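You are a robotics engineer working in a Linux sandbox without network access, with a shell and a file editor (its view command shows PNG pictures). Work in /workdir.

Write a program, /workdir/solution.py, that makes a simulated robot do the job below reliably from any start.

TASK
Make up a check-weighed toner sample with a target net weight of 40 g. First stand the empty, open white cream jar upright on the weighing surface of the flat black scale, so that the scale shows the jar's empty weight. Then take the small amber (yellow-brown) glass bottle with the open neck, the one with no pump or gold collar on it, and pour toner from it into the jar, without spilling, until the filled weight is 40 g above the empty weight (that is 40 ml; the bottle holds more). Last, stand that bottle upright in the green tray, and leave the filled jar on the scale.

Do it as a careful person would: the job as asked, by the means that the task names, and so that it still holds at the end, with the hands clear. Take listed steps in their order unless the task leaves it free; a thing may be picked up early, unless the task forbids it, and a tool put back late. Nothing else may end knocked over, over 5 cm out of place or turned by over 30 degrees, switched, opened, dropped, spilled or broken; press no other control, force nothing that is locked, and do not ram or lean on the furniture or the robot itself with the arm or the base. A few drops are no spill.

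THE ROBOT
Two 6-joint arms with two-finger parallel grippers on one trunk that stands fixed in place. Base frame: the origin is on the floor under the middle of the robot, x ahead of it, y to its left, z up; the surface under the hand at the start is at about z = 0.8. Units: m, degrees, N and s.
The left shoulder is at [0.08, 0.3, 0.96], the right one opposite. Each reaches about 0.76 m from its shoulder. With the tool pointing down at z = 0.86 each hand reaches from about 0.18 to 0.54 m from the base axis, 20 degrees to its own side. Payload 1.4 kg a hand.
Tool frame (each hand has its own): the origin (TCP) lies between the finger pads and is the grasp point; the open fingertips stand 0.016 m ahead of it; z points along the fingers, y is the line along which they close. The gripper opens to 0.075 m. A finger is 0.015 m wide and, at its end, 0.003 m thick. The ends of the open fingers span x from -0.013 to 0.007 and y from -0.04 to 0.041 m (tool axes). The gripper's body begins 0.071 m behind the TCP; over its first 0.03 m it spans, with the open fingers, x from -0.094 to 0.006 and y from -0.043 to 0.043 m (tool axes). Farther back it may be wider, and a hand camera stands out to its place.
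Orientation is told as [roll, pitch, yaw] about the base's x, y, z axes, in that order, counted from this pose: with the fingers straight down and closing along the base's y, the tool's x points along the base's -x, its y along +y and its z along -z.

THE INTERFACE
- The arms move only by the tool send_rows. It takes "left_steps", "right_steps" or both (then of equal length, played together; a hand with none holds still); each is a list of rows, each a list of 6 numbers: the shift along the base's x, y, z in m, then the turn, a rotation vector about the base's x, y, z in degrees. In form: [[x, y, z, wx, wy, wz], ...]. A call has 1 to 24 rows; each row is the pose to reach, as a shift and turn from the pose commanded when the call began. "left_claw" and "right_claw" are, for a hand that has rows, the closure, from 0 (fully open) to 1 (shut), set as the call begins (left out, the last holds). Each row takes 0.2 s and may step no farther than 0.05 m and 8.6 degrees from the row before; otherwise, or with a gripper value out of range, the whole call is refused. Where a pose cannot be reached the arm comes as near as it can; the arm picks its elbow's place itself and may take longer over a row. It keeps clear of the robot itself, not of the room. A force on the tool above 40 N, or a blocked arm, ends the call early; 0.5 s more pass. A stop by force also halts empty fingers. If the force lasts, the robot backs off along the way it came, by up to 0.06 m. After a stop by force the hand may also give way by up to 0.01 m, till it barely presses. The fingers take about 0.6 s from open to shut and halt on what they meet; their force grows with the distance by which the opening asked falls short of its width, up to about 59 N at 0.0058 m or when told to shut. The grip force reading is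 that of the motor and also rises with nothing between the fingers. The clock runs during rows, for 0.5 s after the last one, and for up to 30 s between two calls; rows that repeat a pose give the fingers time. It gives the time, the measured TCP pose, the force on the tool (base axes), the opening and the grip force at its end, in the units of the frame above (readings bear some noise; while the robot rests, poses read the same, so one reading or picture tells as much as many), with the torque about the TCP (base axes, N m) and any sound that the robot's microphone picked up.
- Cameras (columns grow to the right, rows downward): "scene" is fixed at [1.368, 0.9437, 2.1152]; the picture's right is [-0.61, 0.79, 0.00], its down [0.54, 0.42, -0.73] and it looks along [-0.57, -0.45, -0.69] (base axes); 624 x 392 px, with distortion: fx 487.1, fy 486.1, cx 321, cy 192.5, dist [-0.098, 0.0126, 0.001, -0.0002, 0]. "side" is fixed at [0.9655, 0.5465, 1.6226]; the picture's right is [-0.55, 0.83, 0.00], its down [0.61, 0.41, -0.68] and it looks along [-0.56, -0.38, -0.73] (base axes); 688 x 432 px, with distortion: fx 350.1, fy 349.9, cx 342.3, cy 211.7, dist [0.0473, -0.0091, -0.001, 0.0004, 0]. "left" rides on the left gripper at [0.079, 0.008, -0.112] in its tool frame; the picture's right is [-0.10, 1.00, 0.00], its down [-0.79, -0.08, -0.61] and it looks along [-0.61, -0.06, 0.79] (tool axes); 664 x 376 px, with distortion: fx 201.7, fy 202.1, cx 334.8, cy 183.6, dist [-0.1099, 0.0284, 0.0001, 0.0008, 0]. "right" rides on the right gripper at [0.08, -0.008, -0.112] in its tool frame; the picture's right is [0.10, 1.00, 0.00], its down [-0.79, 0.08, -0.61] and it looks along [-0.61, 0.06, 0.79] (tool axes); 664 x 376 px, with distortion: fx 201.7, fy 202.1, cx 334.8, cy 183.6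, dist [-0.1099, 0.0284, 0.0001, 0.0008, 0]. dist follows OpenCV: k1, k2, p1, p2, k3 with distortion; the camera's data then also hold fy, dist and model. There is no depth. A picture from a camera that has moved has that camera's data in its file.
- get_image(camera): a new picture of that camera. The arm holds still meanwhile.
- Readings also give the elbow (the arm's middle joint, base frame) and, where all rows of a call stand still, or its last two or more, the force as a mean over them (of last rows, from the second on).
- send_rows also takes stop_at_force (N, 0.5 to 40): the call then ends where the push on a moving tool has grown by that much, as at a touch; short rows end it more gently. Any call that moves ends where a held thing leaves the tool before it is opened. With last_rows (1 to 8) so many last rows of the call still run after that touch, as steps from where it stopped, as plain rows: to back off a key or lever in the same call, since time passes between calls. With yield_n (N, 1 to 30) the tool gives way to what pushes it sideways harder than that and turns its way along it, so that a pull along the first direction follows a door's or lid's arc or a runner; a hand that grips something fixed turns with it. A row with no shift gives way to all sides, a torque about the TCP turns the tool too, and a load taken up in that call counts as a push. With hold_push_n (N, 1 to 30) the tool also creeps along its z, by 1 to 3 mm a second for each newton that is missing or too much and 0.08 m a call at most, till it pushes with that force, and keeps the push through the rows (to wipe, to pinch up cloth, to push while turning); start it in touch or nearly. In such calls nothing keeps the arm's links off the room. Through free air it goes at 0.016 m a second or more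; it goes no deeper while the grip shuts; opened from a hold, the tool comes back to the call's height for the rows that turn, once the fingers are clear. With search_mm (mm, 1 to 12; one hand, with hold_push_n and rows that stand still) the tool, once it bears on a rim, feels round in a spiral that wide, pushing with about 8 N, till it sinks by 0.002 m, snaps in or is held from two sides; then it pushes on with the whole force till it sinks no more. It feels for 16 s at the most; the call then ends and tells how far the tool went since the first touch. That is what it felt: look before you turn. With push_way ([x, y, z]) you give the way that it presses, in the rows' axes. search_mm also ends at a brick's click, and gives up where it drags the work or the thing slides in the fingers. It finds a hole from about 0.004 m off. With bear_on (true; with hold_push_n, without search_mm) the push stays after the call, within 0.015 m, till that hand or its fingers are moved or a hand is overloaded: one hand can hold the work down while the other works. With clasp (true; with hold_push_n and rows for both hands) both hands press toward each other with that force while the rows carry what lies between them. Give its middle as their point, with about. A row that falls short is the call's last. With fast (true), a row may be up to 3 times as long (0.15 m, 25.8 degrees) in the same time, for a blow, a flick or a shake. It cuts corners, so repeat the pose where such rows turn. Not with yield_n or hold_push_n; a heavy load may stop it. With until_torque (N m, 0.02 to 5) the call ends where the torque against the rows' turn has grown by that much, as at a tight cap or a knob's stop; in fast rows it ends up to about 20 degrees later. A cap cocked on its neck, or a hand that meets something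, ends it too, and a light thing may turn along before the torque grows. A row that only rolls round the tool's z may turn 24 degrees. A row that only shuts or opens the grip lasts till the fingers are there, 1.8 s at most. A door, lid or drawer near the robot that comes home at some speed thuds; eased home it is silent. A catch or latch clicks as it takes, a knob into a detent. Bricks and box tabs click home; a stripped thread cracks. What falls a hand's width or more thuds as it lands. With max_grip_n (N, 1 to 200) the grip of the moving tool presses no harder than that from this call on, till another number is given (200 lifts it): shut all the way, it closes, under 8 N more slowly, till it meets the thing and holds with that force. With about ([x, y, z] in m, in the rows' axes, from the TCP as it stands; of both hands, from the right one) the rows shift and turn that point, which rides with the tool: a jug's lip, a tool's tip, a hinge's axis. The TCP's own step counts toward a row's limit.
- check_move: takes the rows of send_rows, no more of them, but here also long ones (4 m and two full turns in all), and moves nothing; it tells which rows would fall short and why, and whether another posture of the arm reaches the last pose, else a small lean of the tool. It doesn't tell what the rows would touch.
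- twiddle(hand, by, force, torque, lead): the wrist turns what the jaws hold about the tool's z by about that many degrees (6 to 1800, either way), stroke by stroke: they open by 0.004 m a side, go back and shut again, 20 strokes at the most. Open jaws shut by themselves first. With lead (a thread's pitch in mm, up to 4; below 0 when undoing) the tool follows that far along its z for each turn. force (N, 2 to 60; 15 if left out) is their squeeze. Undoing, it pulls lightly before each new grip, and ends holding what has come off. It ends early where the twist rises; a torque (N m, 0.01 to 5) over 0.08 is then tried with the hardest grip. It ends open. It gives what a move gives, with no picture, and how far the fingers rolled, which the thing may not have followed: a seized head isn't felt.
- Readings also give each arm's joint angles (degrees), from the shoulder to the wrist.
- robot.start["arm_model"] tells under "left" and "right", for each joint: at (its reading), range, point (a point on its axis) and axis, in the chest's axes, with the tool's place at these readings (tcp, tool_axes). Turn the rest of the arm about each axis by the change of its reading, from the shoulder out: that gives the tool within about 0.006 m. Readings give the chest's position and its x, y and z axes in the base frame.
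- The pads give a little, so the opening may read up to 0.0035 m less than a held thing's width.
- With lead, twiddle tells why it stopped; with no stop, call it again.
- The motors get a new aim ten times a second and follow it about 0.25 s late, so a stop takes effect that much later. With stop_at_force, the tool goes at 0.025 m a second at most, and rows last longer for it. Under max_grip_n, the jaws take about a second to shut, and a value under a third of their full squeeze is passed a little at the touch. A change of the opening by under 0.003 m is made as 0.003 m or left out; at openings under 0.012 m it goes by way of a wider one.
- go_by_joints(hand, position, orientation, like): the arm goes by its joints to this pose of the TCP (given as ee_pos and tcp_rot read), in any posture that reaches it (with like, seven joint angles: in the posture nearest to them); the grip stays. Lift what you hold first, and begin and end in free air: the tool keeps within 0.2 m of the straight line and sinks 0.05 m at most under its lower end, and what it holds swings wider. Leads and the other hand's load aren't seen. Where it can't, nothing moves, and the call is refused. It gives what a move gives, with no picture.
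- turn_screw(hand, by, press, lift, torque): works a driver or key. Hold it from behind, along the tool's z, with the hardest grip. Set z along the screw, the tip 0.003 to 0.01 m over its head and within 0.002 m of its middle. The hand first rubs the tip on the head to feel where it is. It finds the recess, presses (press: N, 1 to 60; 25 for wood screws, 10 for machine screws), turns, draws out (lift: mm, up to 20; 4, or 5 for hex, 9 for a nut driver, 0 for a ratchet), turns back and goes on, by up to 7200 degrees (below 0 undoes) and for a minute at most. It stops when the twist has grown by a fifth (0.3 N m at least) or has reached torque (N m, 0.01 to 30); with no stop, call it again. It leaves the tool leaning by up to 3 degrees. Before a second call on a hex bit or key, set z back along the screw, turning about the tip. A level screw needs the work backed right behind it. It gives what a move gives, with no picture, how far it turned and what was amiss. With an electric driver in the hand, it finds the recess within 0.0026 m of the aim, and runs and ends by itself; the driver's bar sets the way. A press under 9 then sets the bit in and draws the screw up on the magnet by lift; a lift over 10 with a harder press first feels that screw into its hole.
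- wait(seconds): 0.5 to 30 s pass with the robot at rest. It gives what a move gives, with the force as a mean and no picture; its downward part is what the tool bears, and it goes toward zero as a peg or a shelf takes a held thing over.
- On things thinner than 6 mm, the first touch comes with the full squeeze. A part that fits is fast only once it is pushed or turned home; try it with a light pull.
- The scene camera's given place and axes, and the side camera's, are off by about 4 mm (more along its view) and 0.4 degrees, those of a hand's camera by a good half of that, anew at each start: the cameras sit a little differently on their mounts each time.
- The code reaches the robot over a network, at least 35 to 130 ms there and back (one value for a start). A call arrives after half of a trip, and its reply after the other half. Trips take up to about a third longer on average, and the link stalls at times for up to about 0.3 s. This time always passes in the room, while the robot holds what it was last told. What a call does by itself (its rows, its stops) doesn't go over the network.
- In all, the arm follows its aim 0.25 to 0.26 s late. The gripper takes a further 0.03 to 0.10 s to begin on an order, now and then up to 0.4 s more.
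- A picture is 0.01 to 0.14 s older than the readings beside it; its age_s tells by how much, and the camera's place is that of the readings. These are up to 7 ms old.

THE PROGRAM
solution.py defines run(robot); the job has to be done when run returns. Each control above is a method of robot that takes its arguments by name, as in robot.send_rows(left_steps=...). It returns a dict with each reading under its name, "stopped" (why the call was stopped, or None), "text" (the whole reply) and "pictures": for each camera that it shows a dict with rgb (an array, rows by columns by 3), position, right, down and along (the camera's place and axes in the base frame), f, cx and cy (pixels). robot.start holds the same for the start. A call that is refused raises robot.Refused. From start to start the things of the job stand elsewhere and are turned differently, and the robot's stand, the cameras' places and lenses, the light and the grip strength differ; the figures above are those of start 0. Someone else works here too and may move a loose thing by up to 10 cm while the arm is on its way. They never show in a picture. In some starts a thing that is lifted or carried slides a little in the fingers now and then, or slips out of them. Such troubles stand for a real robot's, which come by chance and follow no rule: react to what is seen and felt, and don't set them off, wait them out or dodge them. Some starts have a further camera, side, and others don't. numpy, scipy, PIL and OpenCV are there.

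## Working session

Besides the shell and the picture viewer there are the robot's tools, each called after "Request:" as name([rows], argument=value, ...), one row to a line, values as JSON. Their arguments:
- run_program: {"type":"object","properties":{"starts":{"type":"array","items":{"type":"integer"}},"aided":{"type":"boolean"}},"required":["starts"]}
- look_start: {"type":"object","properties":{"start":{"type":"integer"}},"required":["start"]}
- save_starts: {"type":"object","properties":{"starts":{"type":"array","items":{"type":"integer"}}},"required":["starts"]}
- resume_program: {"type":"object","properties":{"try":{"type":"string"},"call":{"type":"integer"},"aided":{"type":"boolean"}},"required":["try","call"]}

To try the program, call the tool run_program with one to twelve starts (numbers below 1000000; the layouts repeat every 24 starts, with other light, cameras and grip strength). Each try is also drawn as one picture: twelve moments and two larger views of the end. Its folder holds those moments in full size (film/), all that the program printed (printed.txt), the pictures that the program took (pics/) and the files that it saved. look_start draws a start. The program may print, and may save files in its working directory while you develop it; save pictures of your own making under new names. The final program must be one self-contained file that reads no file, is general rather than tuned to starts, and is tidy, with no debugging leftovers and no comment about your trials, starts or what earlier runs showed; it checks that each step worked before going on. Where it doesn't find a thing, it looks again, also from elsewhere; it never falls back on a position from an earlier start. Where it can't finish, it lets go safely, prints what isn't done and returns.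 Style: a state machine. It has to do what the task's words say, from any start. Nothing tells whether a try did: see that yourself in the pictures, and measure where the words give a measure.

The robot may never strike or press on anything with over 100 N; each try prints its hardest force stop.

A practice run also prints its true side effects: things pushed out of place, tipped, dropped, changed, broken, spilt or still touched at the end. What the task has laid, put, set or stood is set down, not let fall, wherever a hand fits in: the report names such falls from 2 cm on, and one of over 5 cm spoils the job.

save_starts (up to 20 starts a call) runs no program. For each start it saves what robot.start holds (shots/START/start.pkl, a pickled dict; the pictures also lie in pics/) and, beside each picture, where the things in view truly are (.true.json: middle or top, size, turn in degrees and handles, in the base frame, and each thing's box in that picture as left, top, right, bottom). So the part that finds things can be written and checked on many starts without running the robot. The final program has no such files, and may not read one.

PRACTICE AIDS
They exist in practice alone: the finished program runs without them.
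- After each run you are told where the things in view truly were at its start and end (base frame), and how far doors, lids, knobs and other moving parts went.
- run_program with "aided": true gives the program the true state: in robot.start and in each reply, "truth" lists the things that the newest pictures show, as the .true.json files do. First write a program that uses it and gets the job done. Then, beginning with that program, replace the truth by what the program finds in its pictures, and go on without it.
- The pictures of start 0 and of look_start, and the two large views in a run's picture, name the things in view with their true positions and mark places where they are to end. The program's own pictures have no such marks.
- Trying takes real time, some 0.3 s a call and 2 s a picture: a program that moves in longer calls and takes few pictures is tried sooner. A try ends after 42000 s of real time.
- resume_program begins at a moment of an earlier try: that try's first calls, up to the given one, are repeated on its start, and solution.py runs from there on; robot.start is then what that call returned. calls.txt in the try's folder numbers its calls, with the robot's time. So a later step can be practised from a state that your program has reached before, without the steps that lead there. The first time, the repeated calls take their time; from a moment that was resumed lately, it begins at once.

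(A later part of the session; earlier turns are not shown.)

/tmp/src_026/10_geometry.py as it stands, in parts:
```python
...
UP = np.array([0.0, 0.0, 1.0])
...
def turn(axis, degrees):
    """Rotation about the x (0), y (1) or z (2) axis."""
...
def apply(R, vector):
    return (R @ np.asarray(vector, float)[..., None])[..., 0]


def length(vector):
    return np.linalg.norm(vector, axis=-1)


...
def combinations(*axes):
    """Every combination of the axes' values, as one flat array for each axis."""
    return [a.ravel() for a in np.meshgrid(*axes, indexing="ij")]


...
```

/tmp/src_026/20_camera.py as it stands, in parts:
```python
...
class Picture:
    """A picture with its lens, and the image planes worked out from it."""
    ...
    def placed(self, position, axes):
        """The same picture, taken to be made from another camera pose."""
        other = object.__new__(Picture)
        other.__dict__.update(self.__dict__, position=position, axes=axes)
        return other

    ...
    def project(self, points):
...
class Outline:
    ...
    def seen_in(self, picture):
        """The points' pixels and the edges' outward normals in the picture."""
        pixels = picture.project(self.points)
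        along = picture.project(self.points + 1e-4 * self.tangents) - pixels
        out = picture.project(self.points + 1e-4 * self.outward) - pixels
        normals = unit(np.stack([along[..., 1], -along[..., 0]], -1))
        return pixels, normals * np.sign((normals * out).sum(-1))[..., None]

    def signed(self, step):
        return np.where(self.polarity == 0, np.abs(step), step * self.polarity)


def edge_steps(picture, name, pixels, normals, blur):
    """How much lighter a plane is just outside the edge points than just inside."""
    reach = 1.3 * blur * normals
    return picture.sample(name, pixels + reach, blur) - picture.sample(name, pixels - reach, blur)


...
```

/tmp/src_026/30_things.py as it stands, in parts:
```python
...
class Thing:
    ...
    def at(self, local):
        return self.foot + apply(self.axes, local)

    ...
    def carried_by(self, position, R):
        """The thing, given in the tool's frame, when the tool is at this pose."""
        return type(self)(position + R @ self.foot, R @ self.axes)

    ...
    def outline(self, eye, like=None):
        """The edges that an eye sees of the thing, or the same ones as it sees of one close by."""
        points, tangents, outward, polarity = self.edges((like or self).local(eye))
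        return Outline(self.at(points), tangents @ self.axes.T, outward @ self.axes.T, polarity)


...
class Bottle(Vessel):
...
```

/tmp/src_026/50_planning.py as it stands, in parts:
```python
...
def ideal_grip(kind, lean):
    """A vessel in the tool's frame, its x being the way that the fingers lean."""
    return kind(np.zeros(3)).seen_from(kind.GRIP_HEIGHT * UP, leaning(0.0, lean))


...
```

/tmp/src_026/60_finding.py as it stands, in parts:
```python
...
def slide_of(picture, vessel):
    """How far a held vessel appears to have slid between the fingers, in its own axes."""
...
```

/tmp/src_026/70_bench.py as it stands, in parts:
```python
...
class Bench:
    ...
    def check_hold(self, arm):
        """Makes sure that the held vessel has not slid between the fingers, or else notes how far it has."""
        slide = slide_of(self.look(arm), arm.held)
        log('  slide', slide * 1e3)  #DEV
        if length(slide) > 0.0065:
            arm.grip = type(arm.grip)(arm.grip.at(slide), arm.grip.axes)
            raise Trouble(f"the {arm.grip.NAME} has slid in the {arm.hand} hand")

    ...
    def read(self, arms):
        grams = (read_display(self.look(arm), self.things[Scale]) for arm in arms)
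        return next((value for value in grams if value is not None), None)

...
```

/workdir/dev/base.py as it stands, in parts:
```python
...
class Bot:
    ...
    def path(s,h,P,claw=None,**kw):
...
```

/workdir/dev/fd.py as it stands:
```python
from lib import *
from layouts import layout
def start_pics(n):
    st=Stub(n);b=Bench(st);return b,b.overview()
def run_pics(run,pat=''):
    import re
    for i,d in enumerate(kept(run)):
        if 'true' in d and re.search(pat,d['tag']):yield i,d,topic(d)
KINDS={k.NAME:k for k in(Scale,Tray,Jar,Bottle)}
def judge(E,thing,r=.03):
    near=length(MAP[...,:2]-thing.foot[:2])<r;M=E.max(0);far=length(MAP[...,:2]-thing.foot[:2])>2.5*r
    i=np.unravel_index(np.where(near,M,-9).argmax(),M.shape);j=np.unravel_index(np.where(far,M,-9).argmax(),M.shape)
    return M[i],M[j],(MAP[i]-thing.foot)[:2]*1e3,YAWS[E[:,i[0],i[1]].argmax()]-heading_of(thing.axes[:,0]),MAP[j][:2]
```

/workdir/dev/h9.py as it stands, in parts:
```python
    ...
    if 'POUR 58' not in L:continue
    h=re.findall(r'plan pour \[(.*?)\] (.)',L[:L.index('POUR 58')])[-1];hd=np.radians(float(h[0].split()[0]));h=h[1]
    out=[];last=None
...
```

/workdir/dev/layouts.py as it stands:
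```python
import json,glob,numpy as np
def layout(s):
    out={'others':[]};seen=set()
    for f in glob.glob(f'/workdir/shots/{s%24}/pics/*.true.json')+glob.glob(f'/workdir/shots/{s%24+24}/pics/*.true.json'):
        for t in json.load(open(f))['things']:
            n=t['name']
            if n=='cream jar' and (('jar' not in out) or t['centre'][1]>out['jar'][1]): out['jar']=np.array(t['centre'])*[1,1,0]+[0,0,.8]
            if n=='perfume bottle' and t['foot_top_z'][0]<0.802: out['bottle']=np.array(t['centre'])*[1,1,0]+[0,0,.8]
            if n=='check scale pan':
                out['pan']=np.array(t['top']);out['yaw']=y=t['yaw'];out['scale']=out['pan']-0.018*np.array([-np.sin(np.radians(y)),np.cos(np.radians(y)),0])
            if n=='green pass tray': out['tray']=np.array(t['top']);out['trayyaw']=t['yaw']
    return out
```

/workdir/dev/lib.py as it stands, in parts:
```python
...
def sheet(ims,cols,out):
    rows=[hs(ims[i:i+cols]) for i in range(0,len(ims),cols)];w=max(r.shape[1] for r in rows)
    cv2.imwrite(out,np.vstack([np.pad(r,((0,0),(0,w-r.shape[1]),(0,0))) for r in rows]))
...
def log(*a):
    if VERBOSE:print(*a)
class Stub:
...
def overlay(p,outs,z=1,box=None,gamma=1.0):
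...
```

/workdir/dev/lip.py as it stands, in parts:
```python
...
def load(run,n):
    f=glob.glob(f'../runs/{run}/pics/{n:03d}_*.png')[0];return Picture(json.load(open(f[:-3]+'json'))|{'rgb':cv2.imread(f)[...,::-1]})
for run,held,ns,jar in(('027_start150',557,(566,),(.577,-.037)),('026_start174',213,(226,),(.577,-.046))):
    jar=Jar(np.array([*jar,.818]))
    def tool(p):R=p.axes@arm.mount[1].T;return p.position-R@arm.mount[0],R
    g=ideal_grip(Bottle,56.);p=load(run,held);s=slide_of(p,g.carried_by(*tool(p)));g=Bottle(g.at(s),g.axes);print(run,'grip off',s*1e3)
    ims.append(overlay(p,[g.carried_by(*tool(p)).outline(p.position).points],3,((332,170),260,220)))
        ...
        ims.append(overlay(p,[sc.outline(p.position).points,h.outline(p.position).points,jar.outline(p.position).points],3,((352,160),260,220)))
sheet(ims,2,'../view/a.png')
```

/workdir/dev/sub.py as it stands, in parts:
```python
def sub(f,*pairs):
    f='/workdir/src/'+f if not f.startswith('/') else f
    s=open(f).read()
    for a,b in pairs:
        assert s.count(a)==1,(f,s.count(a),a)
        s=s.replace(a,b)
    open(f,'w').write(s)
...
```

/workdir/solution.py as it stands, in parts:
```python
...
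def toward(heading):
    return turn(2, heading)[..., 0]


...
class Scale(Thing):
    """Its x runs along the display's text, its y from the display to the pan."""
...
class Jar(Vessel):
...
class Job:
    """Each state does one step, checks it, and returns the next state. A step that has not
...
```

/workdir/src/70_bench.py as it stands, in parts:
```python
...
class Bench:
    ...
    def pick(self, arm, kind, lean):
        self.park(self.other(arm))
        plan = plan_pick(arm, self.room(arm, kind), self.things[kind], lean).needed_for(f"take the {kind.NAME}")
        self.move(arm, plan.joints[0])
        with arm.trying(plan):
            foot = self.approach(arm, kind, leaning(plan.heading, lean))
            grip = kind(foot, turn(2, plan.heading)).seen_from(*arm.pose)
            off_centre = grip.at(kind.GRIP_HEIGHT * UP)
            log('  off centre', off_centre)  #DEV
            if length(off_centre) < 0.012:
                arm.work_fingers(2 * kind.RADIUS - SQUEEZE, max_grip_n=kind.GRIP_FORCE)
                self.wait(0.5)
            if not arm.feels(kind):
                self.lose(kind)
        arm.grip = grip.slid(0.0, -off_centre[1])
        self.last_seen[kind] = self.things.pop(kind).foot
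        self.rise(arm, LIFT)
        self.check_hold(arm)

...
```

View /workdir/view/a.png

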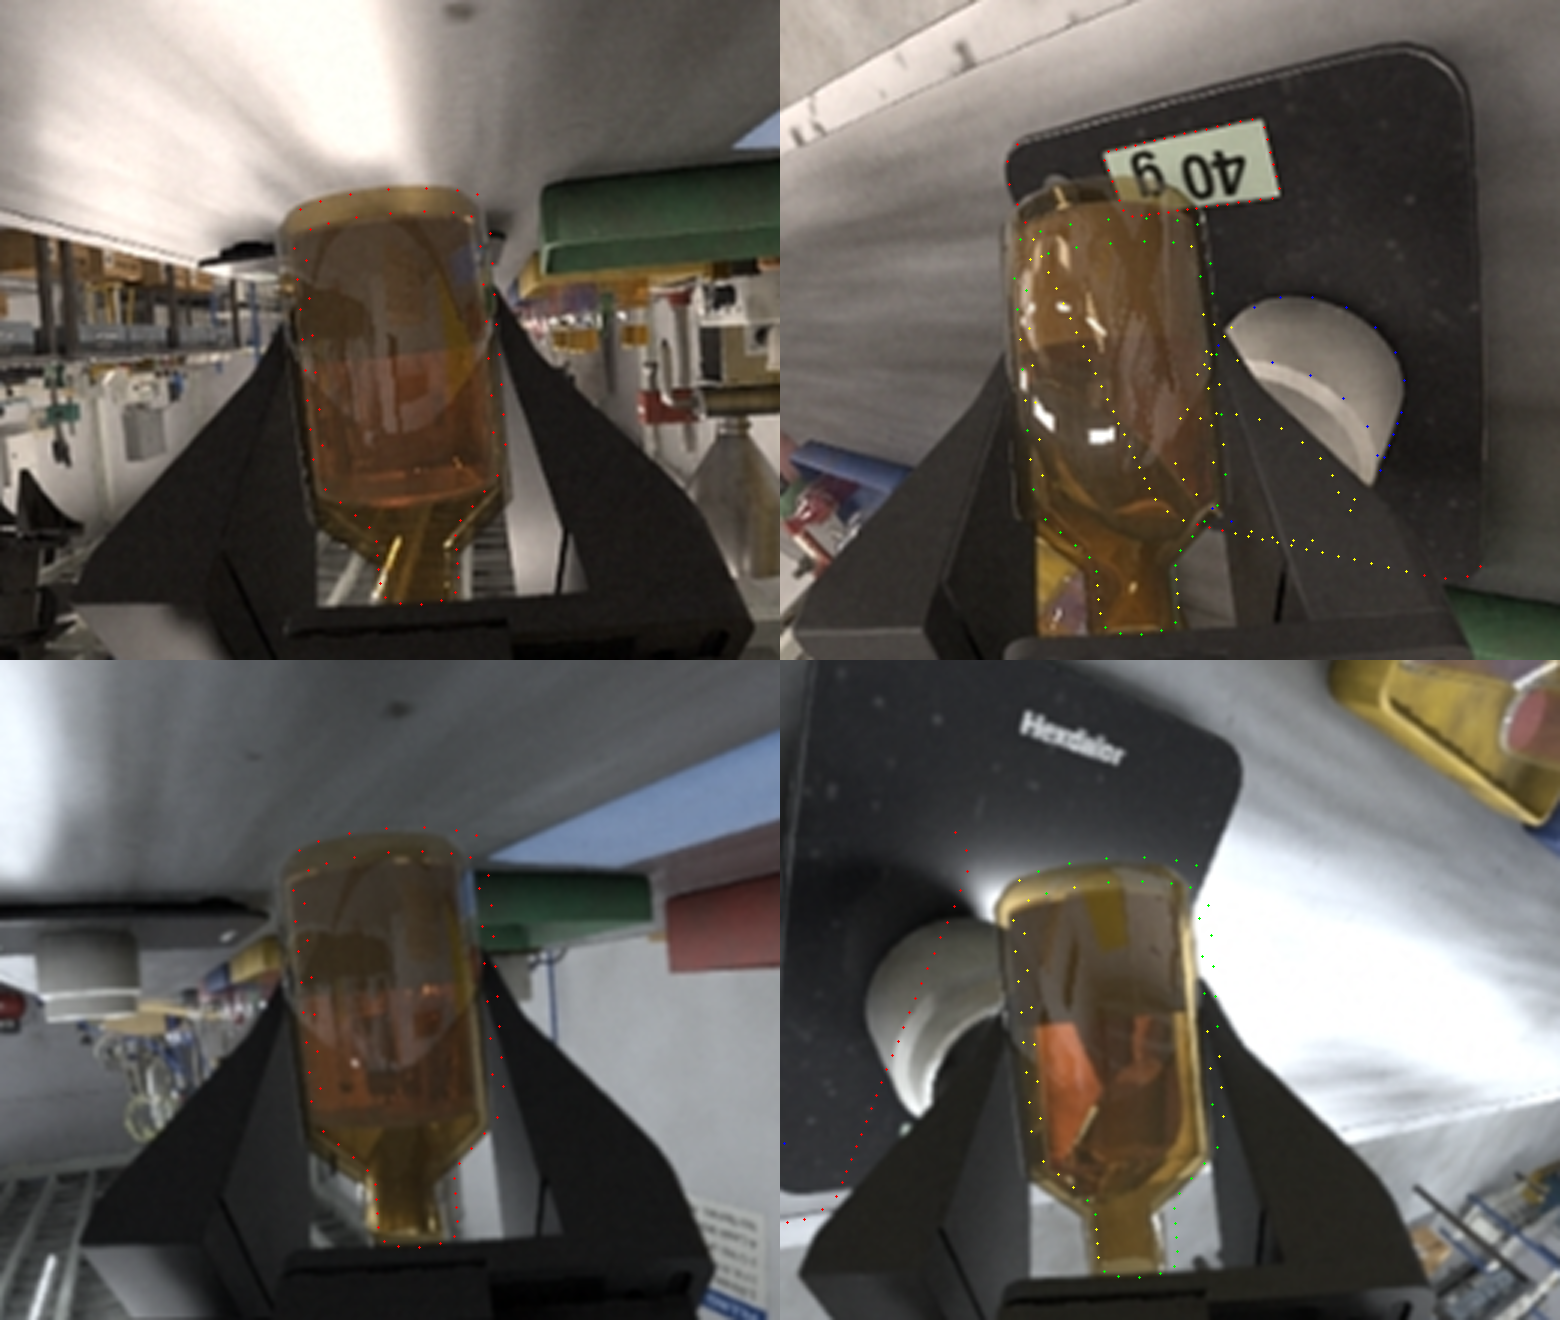

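```bash
cd /workdir/dev && cat > rot.py <<'E'
from lib import *
b=Bench(Stub(6));arm=b.arms[0]
def load(run,n):
    f=glob.glob(f'../runs/{run}/pics/{n:03d}_*.png')[0];return Picture(json.load(open(f[:-3]+'json'))|{'rgb':cv2.imread(f)[...,::-1]})
ims=[];g0=ideal_grip(Bottle,56.)
S=np.stack(combinations(np.linspace(-0.02,0.014,18),np.linspace(-0.003,0.003,9),np.linspace(-0.03,0.012,43)),1)
for n in (553,557,561,566,576,598,675,687,722,726,762,774):
    p=load('027_start150',n).placed(*arm.mount);res=[]
    for a in range(-40,41,4):
        g=g0.carried_by(np.zeros(3),turn(1,a));o=g.outline(p.position)
        st=edge_steps(p,'light',p.project(o.points+apply(g.axes,S)[:,None]),o.seen_in(p)[1],.7)
        sc=np.tanh(o.signed(st)/.09).sum(1)-length(S*[300,0,100]);res.append((sc.max(),a,S[sc.argmax()],g))
    s,a,sl,g=max(res,key=lambda r:r[0]);print(n,'turn',a,'slide',sl*1e3,'score',round(s,1),'at 0:',round(res[10][0],1),'slide_of',slide_of(p,g0)*1e3)
    im=overlay(p,[Bottle(g.at(sl),g.axes).outline(p.position).points],2.5,((332,175),160,200));cv2.putText(im,f'{n} {a}',(2,14),0,.5,(0,255,255));ims.append(im)
sheet(ims,4,'../view/a.png')
E
python rot.py; cd ..; for r in runs/0{16,17,21,23,24}_*; do grep -B3 'TROUBLE.*slid in' $r/log.txt | grep 'held err\|TROUB\|slide' | sed "s#^#${r#runs/} #"; done; python - <<'E'
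import glob,re,numpy as np
for f in sorted(glob.glob('/workdir/runs/0[12][1-7]_*/log.txt')):
    d=[(float(l.split()[-2])-float(l.split()[-1])) for l in open(f) if 'held err' in l and l.rstrip()[-1].isdigit() and l.split()[-2][-1].isdigit()]
    if d and np.abs(d).max()>5:print(f.split('/')[-2],len(d),np.round(d[int(np.abs(d).argmax())],1))
E
```

```text
553 turn -8 slide [-2.   -2.25  2.  ] score 37.8 at 0: 37.7 slide_of [ 0. -0. -0.]
557 turn -4 slide [-4.  0.  5.] score 37.2 at 0: 35.8 slide_of [0. 0. 3.]
561 turn -8 slide [-10.    -0.75   2.  ] score 35.5 at 0: 32.1 slide_of [ 2. -0.  8.]
566 turn -28 slide [-2.  0.  1.] score 34.4 at 0: 30.5 slide_of [ 4.  0. -7.]
576 turn -28 slide [-2.  0.  1.] score 32.8 at 0: 29.1 slide_of [ 2.  0. -6.]
598 turn -32 slide [-12.   0.   6.] score 36.4 at 0: 34.0 slide_of [ 0.  0. -5.]
675 turn -12 slide [-4.   -0.75 -2.  ] score 30.1 at 0: 27.3 slide_of [ 0. -0. -5.]
687 turn -8 slide [-8.   -0.75 -1.  ] score 31.5 at 0: 30.0 slide_of [-2. -0.  2.]
722 turn 8 slide [-18.  -3.   7.] score 28.3 at 0: 26.3 slide_of [ 0. -0. 10.]
726 turn 4 slide [4.   0.75 7.  ] score 29.5 at 0: 28.7 slide_of [0. 0. 4.]
762 turn -24 slide [-10.   -1.5   1. ] score 30.0 at 0: 27.7 slide_of [-2.  0.  2.]
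774 turn -8 slide [  2.   3. -17.] score 28.0 at 0: 26.6 slide_of [ 0.  0. -1.]
021_start81     held err 40 [ -2.   1. -14.] 2 1.3
021_start81   slide [  2.  -0. -19.]
021_start81 TROUBLE the jar has slid in the right hand
021_start91     held err 53 [-10.   5. -24.] 2 2.5
021_start91   slide [ -2.   0. -23.]
021_start91 TROUBLE the bottle has slid in the left hand
023_start70     held err 34 [ -6.   1. -17.] 0 0.6
023_start70   slide [ -4.   0. -18.]
023_start70 TROUBLE the jar has slid in the right hand
023_start70     held err 55 [-4. -2. -5.] 4 0.5
023_start70   slide [ 0.  0. -7.]
023_start70 TROUBLE the jar has slid in the right hand
024_start131     held err 34 [ -3.   0. -19.] 1 1.1
024_start131   slide [  0.   0. -20.]
024_start131 TROUBLE the jar has slid in the right hand
024_start131     held err 41 [ -3.   0. -14.] 1 0.7
024_start131   slide [  0.   0. -15.]
024_start131 TROUBLE the jar has slid in the right hand
015_start25 59 9.7
017_start66 58 7.5
017_start70 21 -12.1
021_start70 45 -5.9
024_start142 51 -5.3
```

View /workdir/view/a.png

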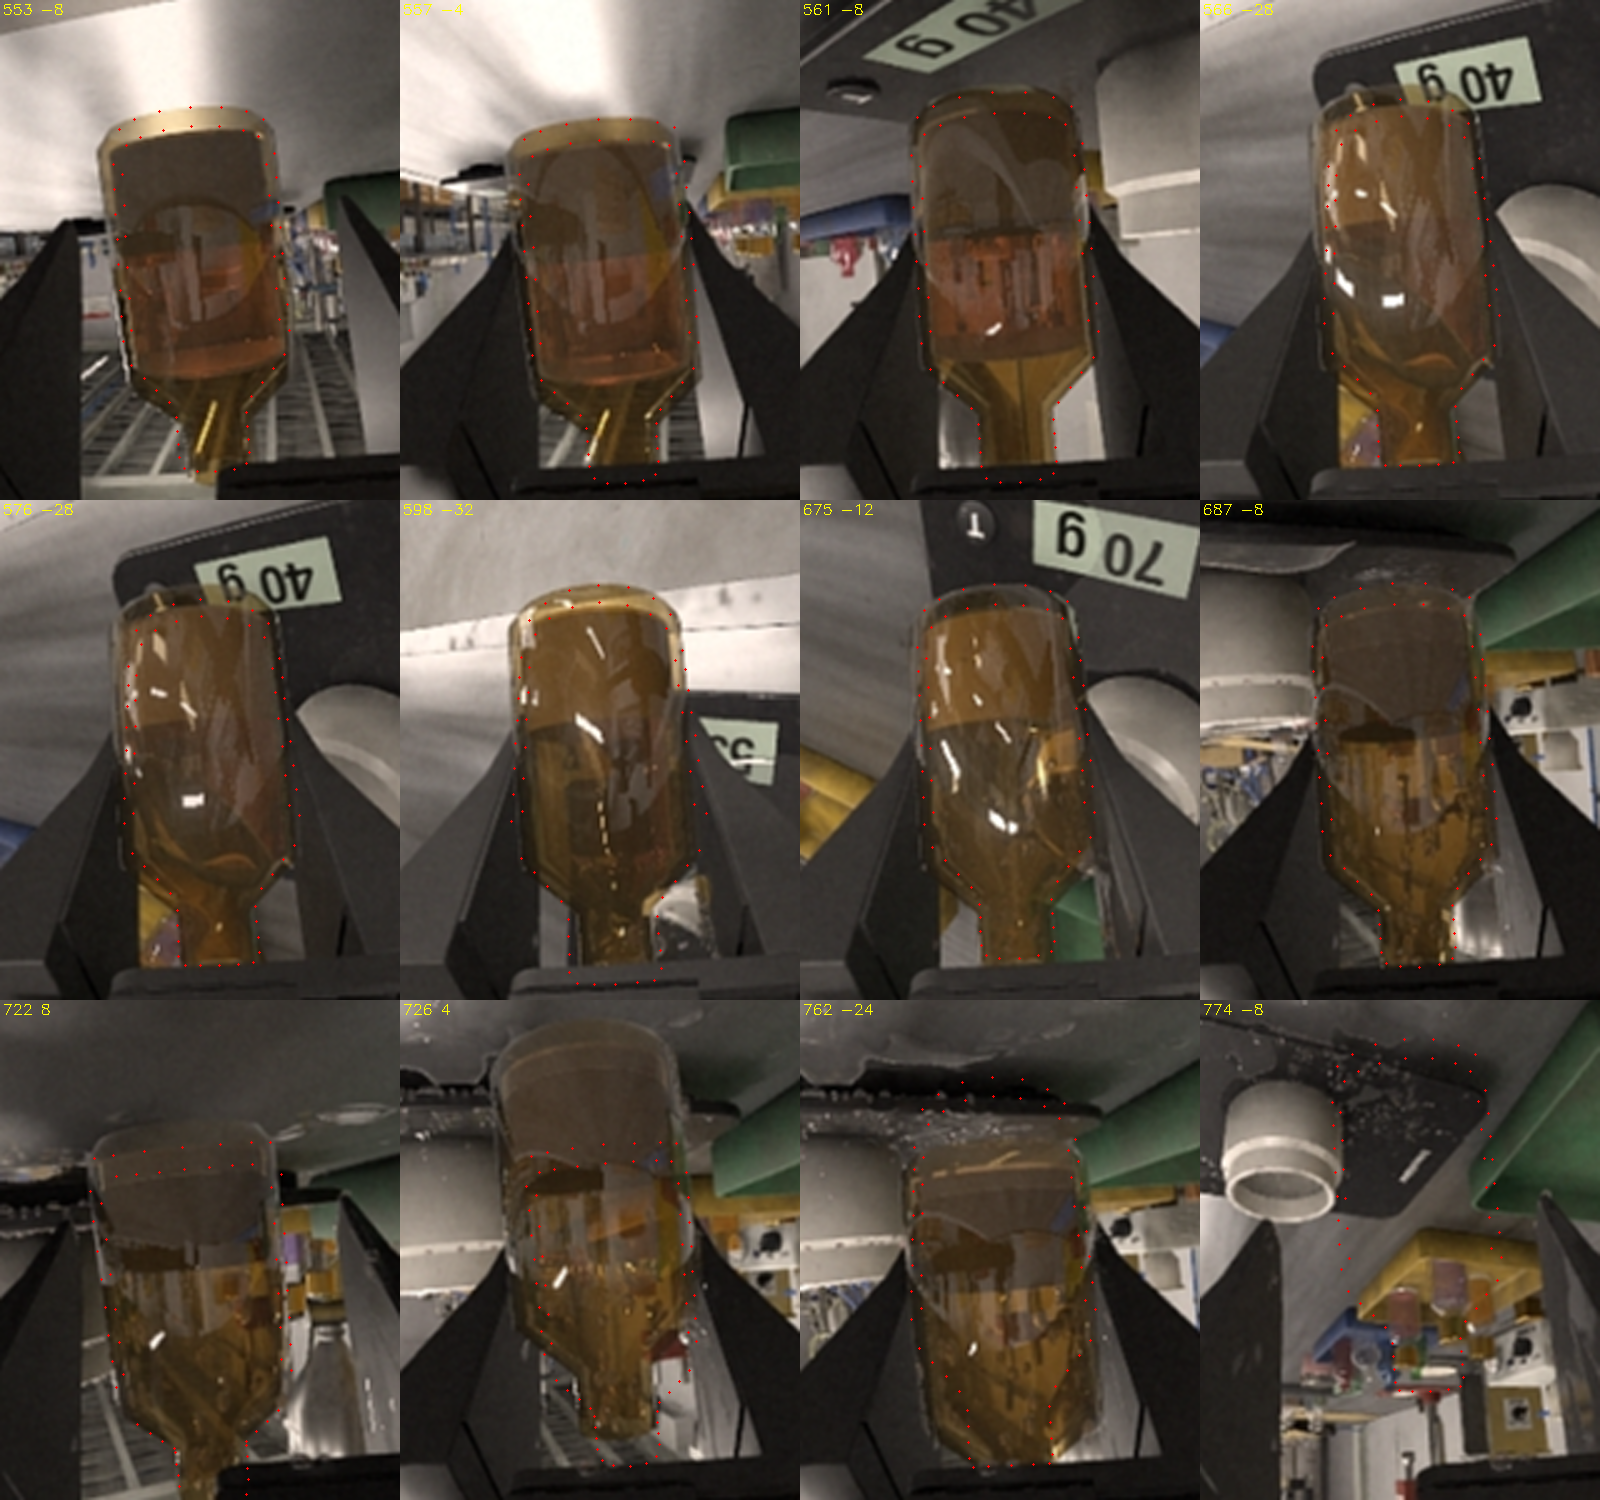

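```bash
cd /workdir; cd dev; cat > sl.py <<'E'
from lib import *
import re
vec=lambda s:np.array([float(v) for v in re.search(r'\[([^\]]*)\]',s).group(1).split()])
A=[]
for f in sorted(sum([glob.glob(f'../runs/{r}_*/log.txt') for r in sys.argv[1:]],[])):
    L=open(f).read().split('STATE weigh_empty')[-1].split('STATE place_bottle')[0].splitlines();out=[];err=None;hd=0;lip=[]
    for l in L:
        if 'held err' in l:err=vec(l)
        elif 'plan pour' in l:hd=vec(l)[0];lift=vec(l)[3]
        elif 'off centre' in l:out.append('|')
        elif l.startswith('  slide'):v=vec(l);out.append(f'{v[0]:.0f},{v[2]:.0f}'.replace('-0','0'))
        elif 'POUR' in l and err is not None and l.split()[1] in('71.0','91.0'):
            e=err@turn(2,hd);lip.append((vec(l)+e).round().astype(int));A.append(e)
    print(f.split('/')[-2][:3],f.split('/')[-2][9:],*lip,lift,' '.join(out[:14]))
A=np.array(A);print('model error along/aside/up: mean',A.mean(0).round(1),'sd',A.std(0).round(1),'max',np.abs(A).max(0).round(1))
E
python sl.py 021 024
```

```text
021 59 [ 1 -1 45] [-7 -2 22] 0.0 | 0,0 | 2,1 0,-3 0,-3 -2,-2 2,-3 -2,-1 0,-2
021 67 [-1 -1 71] [-9 -5 38] 0.014 | -4,-5 0,4 0,0 0,0 0,0 0,0 0,0 2,1
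021 70 [-3  0 52] [-13   2  38] 0.014 | -2,1 2,-2 0,-2 2,-1 0,-1 0,-2 0,-2 0,-1 0,-3
021 77 [ 5 -2 37] [-7  0 20] 0.0 | 0,1 0,0 0,0 2,0 2,-1 0,0 0,0 0,0 0,0
021 78 [ 0  5 47] [-11   6  26] 0.014 | 0,1 4,-1 0,1 0,1 6,0 2,0 2,0 4,-1 0,-5
021 81 [ 6 -3 41] [-4 -1 22] 0.0 | 0,1 0,-4 2,-1 0,1 0,1 0,1 -2,1 0,1 0,1 2,-3
021 84 [ 3 -2 39] [-6 -1 19] 0.0 | 0,0 0,2 0,0 0,1 0,0 0,0 0,0 0,0 0,2
021 87 [ 6 -1 45] [-3 -1 19] 0.0 | 0,-1 -2,-3 2,0 0,2 2,2 0,3 0,3 4,0
021 88 [ 2 -4 62] [-7 -6 34] 0.007 | 0,0 0,2 0,0 2,2 -4,-3 2,0 0,0 0,0 0,2
021 91 [-4 -4 68] [-9 -5 42] 0.014 | -2,-23 0,0 | 0,-2 0,-2 0,0 0,-2 0,-2 0,-2 0,-2 0,-2
024 120 [ 2 -2 43] [-7  0 22] 0.0 | 0,0 -2,1 0,-2 -2,0 0,-2 0,-2 0,-2 0,-2
024 122 [ 4 -2 49] [-6  0 21] 0.0 | 2,-2 0,0 2,-2 0,-3 0,0 0,0 0,0 0,1
024 124 [ 6  3 46] [ 0  2 22] 0.0 | 0,0 0,0 4,-1 -2,-3 2,-2 0,1 0,1 0,2 4,-1
024 126 [ 0  4 47] [-9  3 23] 0.007 | 2,0 0,2 0,1 0,-1 0,0 2,-1 0,0 0,-2
024 129 [ 5 -3 44] [-5 -2 22] 0.0 | -2,0 -2,0 0,-2 0,-2 0,-2 0,-2 0,3 0,-2 0,-2
024 131 [ 5 -2 40] [-5  0 20] 0.0 | -2,-1 0,-1 0,-2 0,1 0,0 0,0 0,0 0,0 2,-1
024 133 [ 6 -1 36] [-5  1 17] 0.0 | 0,1 0,1 0,1 2,2 0,1 0,1
024 134 [ 3  1 40] [-9  2 19] 0.0 | 0,-2 2,-3 0,-2 0,-1 0,1 0,-2
024 136 [ 0 -3 59] [-9 -3 26] 0.007 | -2,0 -2,1 0,-1 0,1 0,0 2,-1 0,1 -2,-4 -2,1
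024 138 [ 5  0 43] [-5 -1 17] 0.0 | -2,0 2,-2 2,-2 2,-2 -2,0 2,-1 2,-1 -2,0
024 141 [ 5 -1 37] [-7  0 25] 0.0 | 0,0 0,2 -2,1 0,1 0,1 0,1 0,1 0,1 0,-2
024 142 [ 3  2 44] [-5  1 20] 0.0 | | | 0,1 0,-3 0,-4 0,-3 0,-3 0,-3 0,-3 0,-3 0,-3 0,-3
model error along/aside/up: mean [-1.  -1.4  0.8] sd [1.5 2.  1.8] max [3.6 4.5 5. ]
```

```bash
cd /workdir/dev && cat > sl2.py <<'E'
from fd import *
res=collections.defaultdict(list)
for r in sorted(glob.glob('../runs/02[14]_*')):
    run=os.path.basename(r);P=[]
    for i,d,p in run_pics(run,'check_hold'):
        if 'pick' in d['tag']:P=[]
        elif 'pour' in d['tag'] and d['held']:
            P.append((p,Bottle(*d['held'][0][2:4])))
            if len(P)==3:break
    for s in(0,4,6,8,12,18):
        for gain in(0,.4):
            off,flag=s/1e3,False
            for p,h in P:
                v=slide_of(p,Bottle(h.at(off*UP),h.axes))
                if length(v)>.0065:flag=True;off+=v[2]
                else:off+=gain*v[2]
            res[s,gain].append((flag,off*1e3))
for k,v in res.items():
    v=np.array(v);print('slide, gain',k,'flagged',int(v[:,0].sum()),'of',len(v),'left: rms',np.sqrt((v[:,1]**2).mean()).round(1),'max',np.abs(v[:,1]).max().round(1))
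E
python sl2.py; cat dry2.py
```

```text
slide, gain (0, 0) flagged 0 of 22 left: rms 0.0 max 0.0
slide, gain (0, 0.4) flagged 0 of 22 left: rms 1.1 max 2.4
slide, gain (4, 0) flagged 4 of 22 left: rms 3.8 max 4.0
slide, gain (4, 0.4) flagged 3 of 22 left: rms 1.6 max 3.4
slide, gain (6, 0) flagged 15 of 22 left: rms 3.8 max 6.0
slide, gain (6, 0.4) flagged 9 of 22 left: rms 1.9 max 3.4
slide, gain (8, 0) flagged 22 of 22 left: rms 1.9 max 4.0
slide, gain (8, 0.4) flagged 16 of 22 left: rms 2.1 max 3.6
slide, gain (12, 0) flagged 22 of 22 left: rms 2.3 max 4.0
slide, gain (12, 0.4) flagged 22 of 22 left: rms 1.5 max 2.6
slide, gain (18, 0) flagged 22 of 22 left: rms 2.4 max 4.0
slide, gain (18, 0.4) flagged 22 of 22 left: rms 1.7 max 3.6
def watch(s,*a):raise Enough
Job.watch=watch
```

```bash
cd /workdir/dev && cat > /tmp/e3.py <<'E'
from sub import *
sub('70_bench.py',
('''        """Makes sure that the held vessel has not slid between the fingers, or else notes how far it has."""
''','''        """Notes how far the held vessel has slid between the fingers. A slight slide along
        its axis is followed bit by bit, as one picture may mislead; a larger one is trouble."""
'''),
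('''        if length(slide) > 0.0065:
            arm.grip = type(arm.grip)(arm.grip.at(slide), arm.grip.axes)
''','''        slight = length(slide) < 0.0065
        arm.grip = type(arm.grip)(arm.grip.at(0.4 * slide[2] * UP if slight else slide), arm.grip.axes)
        if not slight:
'''))
E
PYTHONPATH=. python /tmp/e3.py; cat > shove.py <<'E'

_spots,_we,_first=Scale.spots,Job.weigh_empty,[1]
_way=toward(np.random.default_rng().uniform(0,360))
def spots(s):
    if not _first:return _spots(s)
    off=np.array([.007,.039,0]) if length(s.foot[:2])>.56 else np.clip(.055*_way,-.036,.036)
    return s.at([s.PAN+off]),np.zeros(1)
def weigh_empty(s):
    r=_we(s)
    if _first:_first.clear();log('SHOVED',s.things[Jar].foot-s.things[Scale].spots()[0][0]);s.things[Jar]=Jar(s.things[Scale].spots()[0][0])
    return r
Scale.spots,Job.weigh_empty=spots,weigh_empty
E
SHOVE=0.007,0.039 python fake.py 6; python fake.py 8; ./build.sh shove
```

```text
The empty jar weighs 40 g.
pour: the jar is not seen where it was
Done: the jar on the scale holds 41 g, and the bottle stands in the tray.
6 sim 363.1 cpu 16
The empty jar weighs 40 g.
Done: the jar on the scale holds 41 g, and the bottle stands in the tray.
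8 sim 293.3 cpu 11
```

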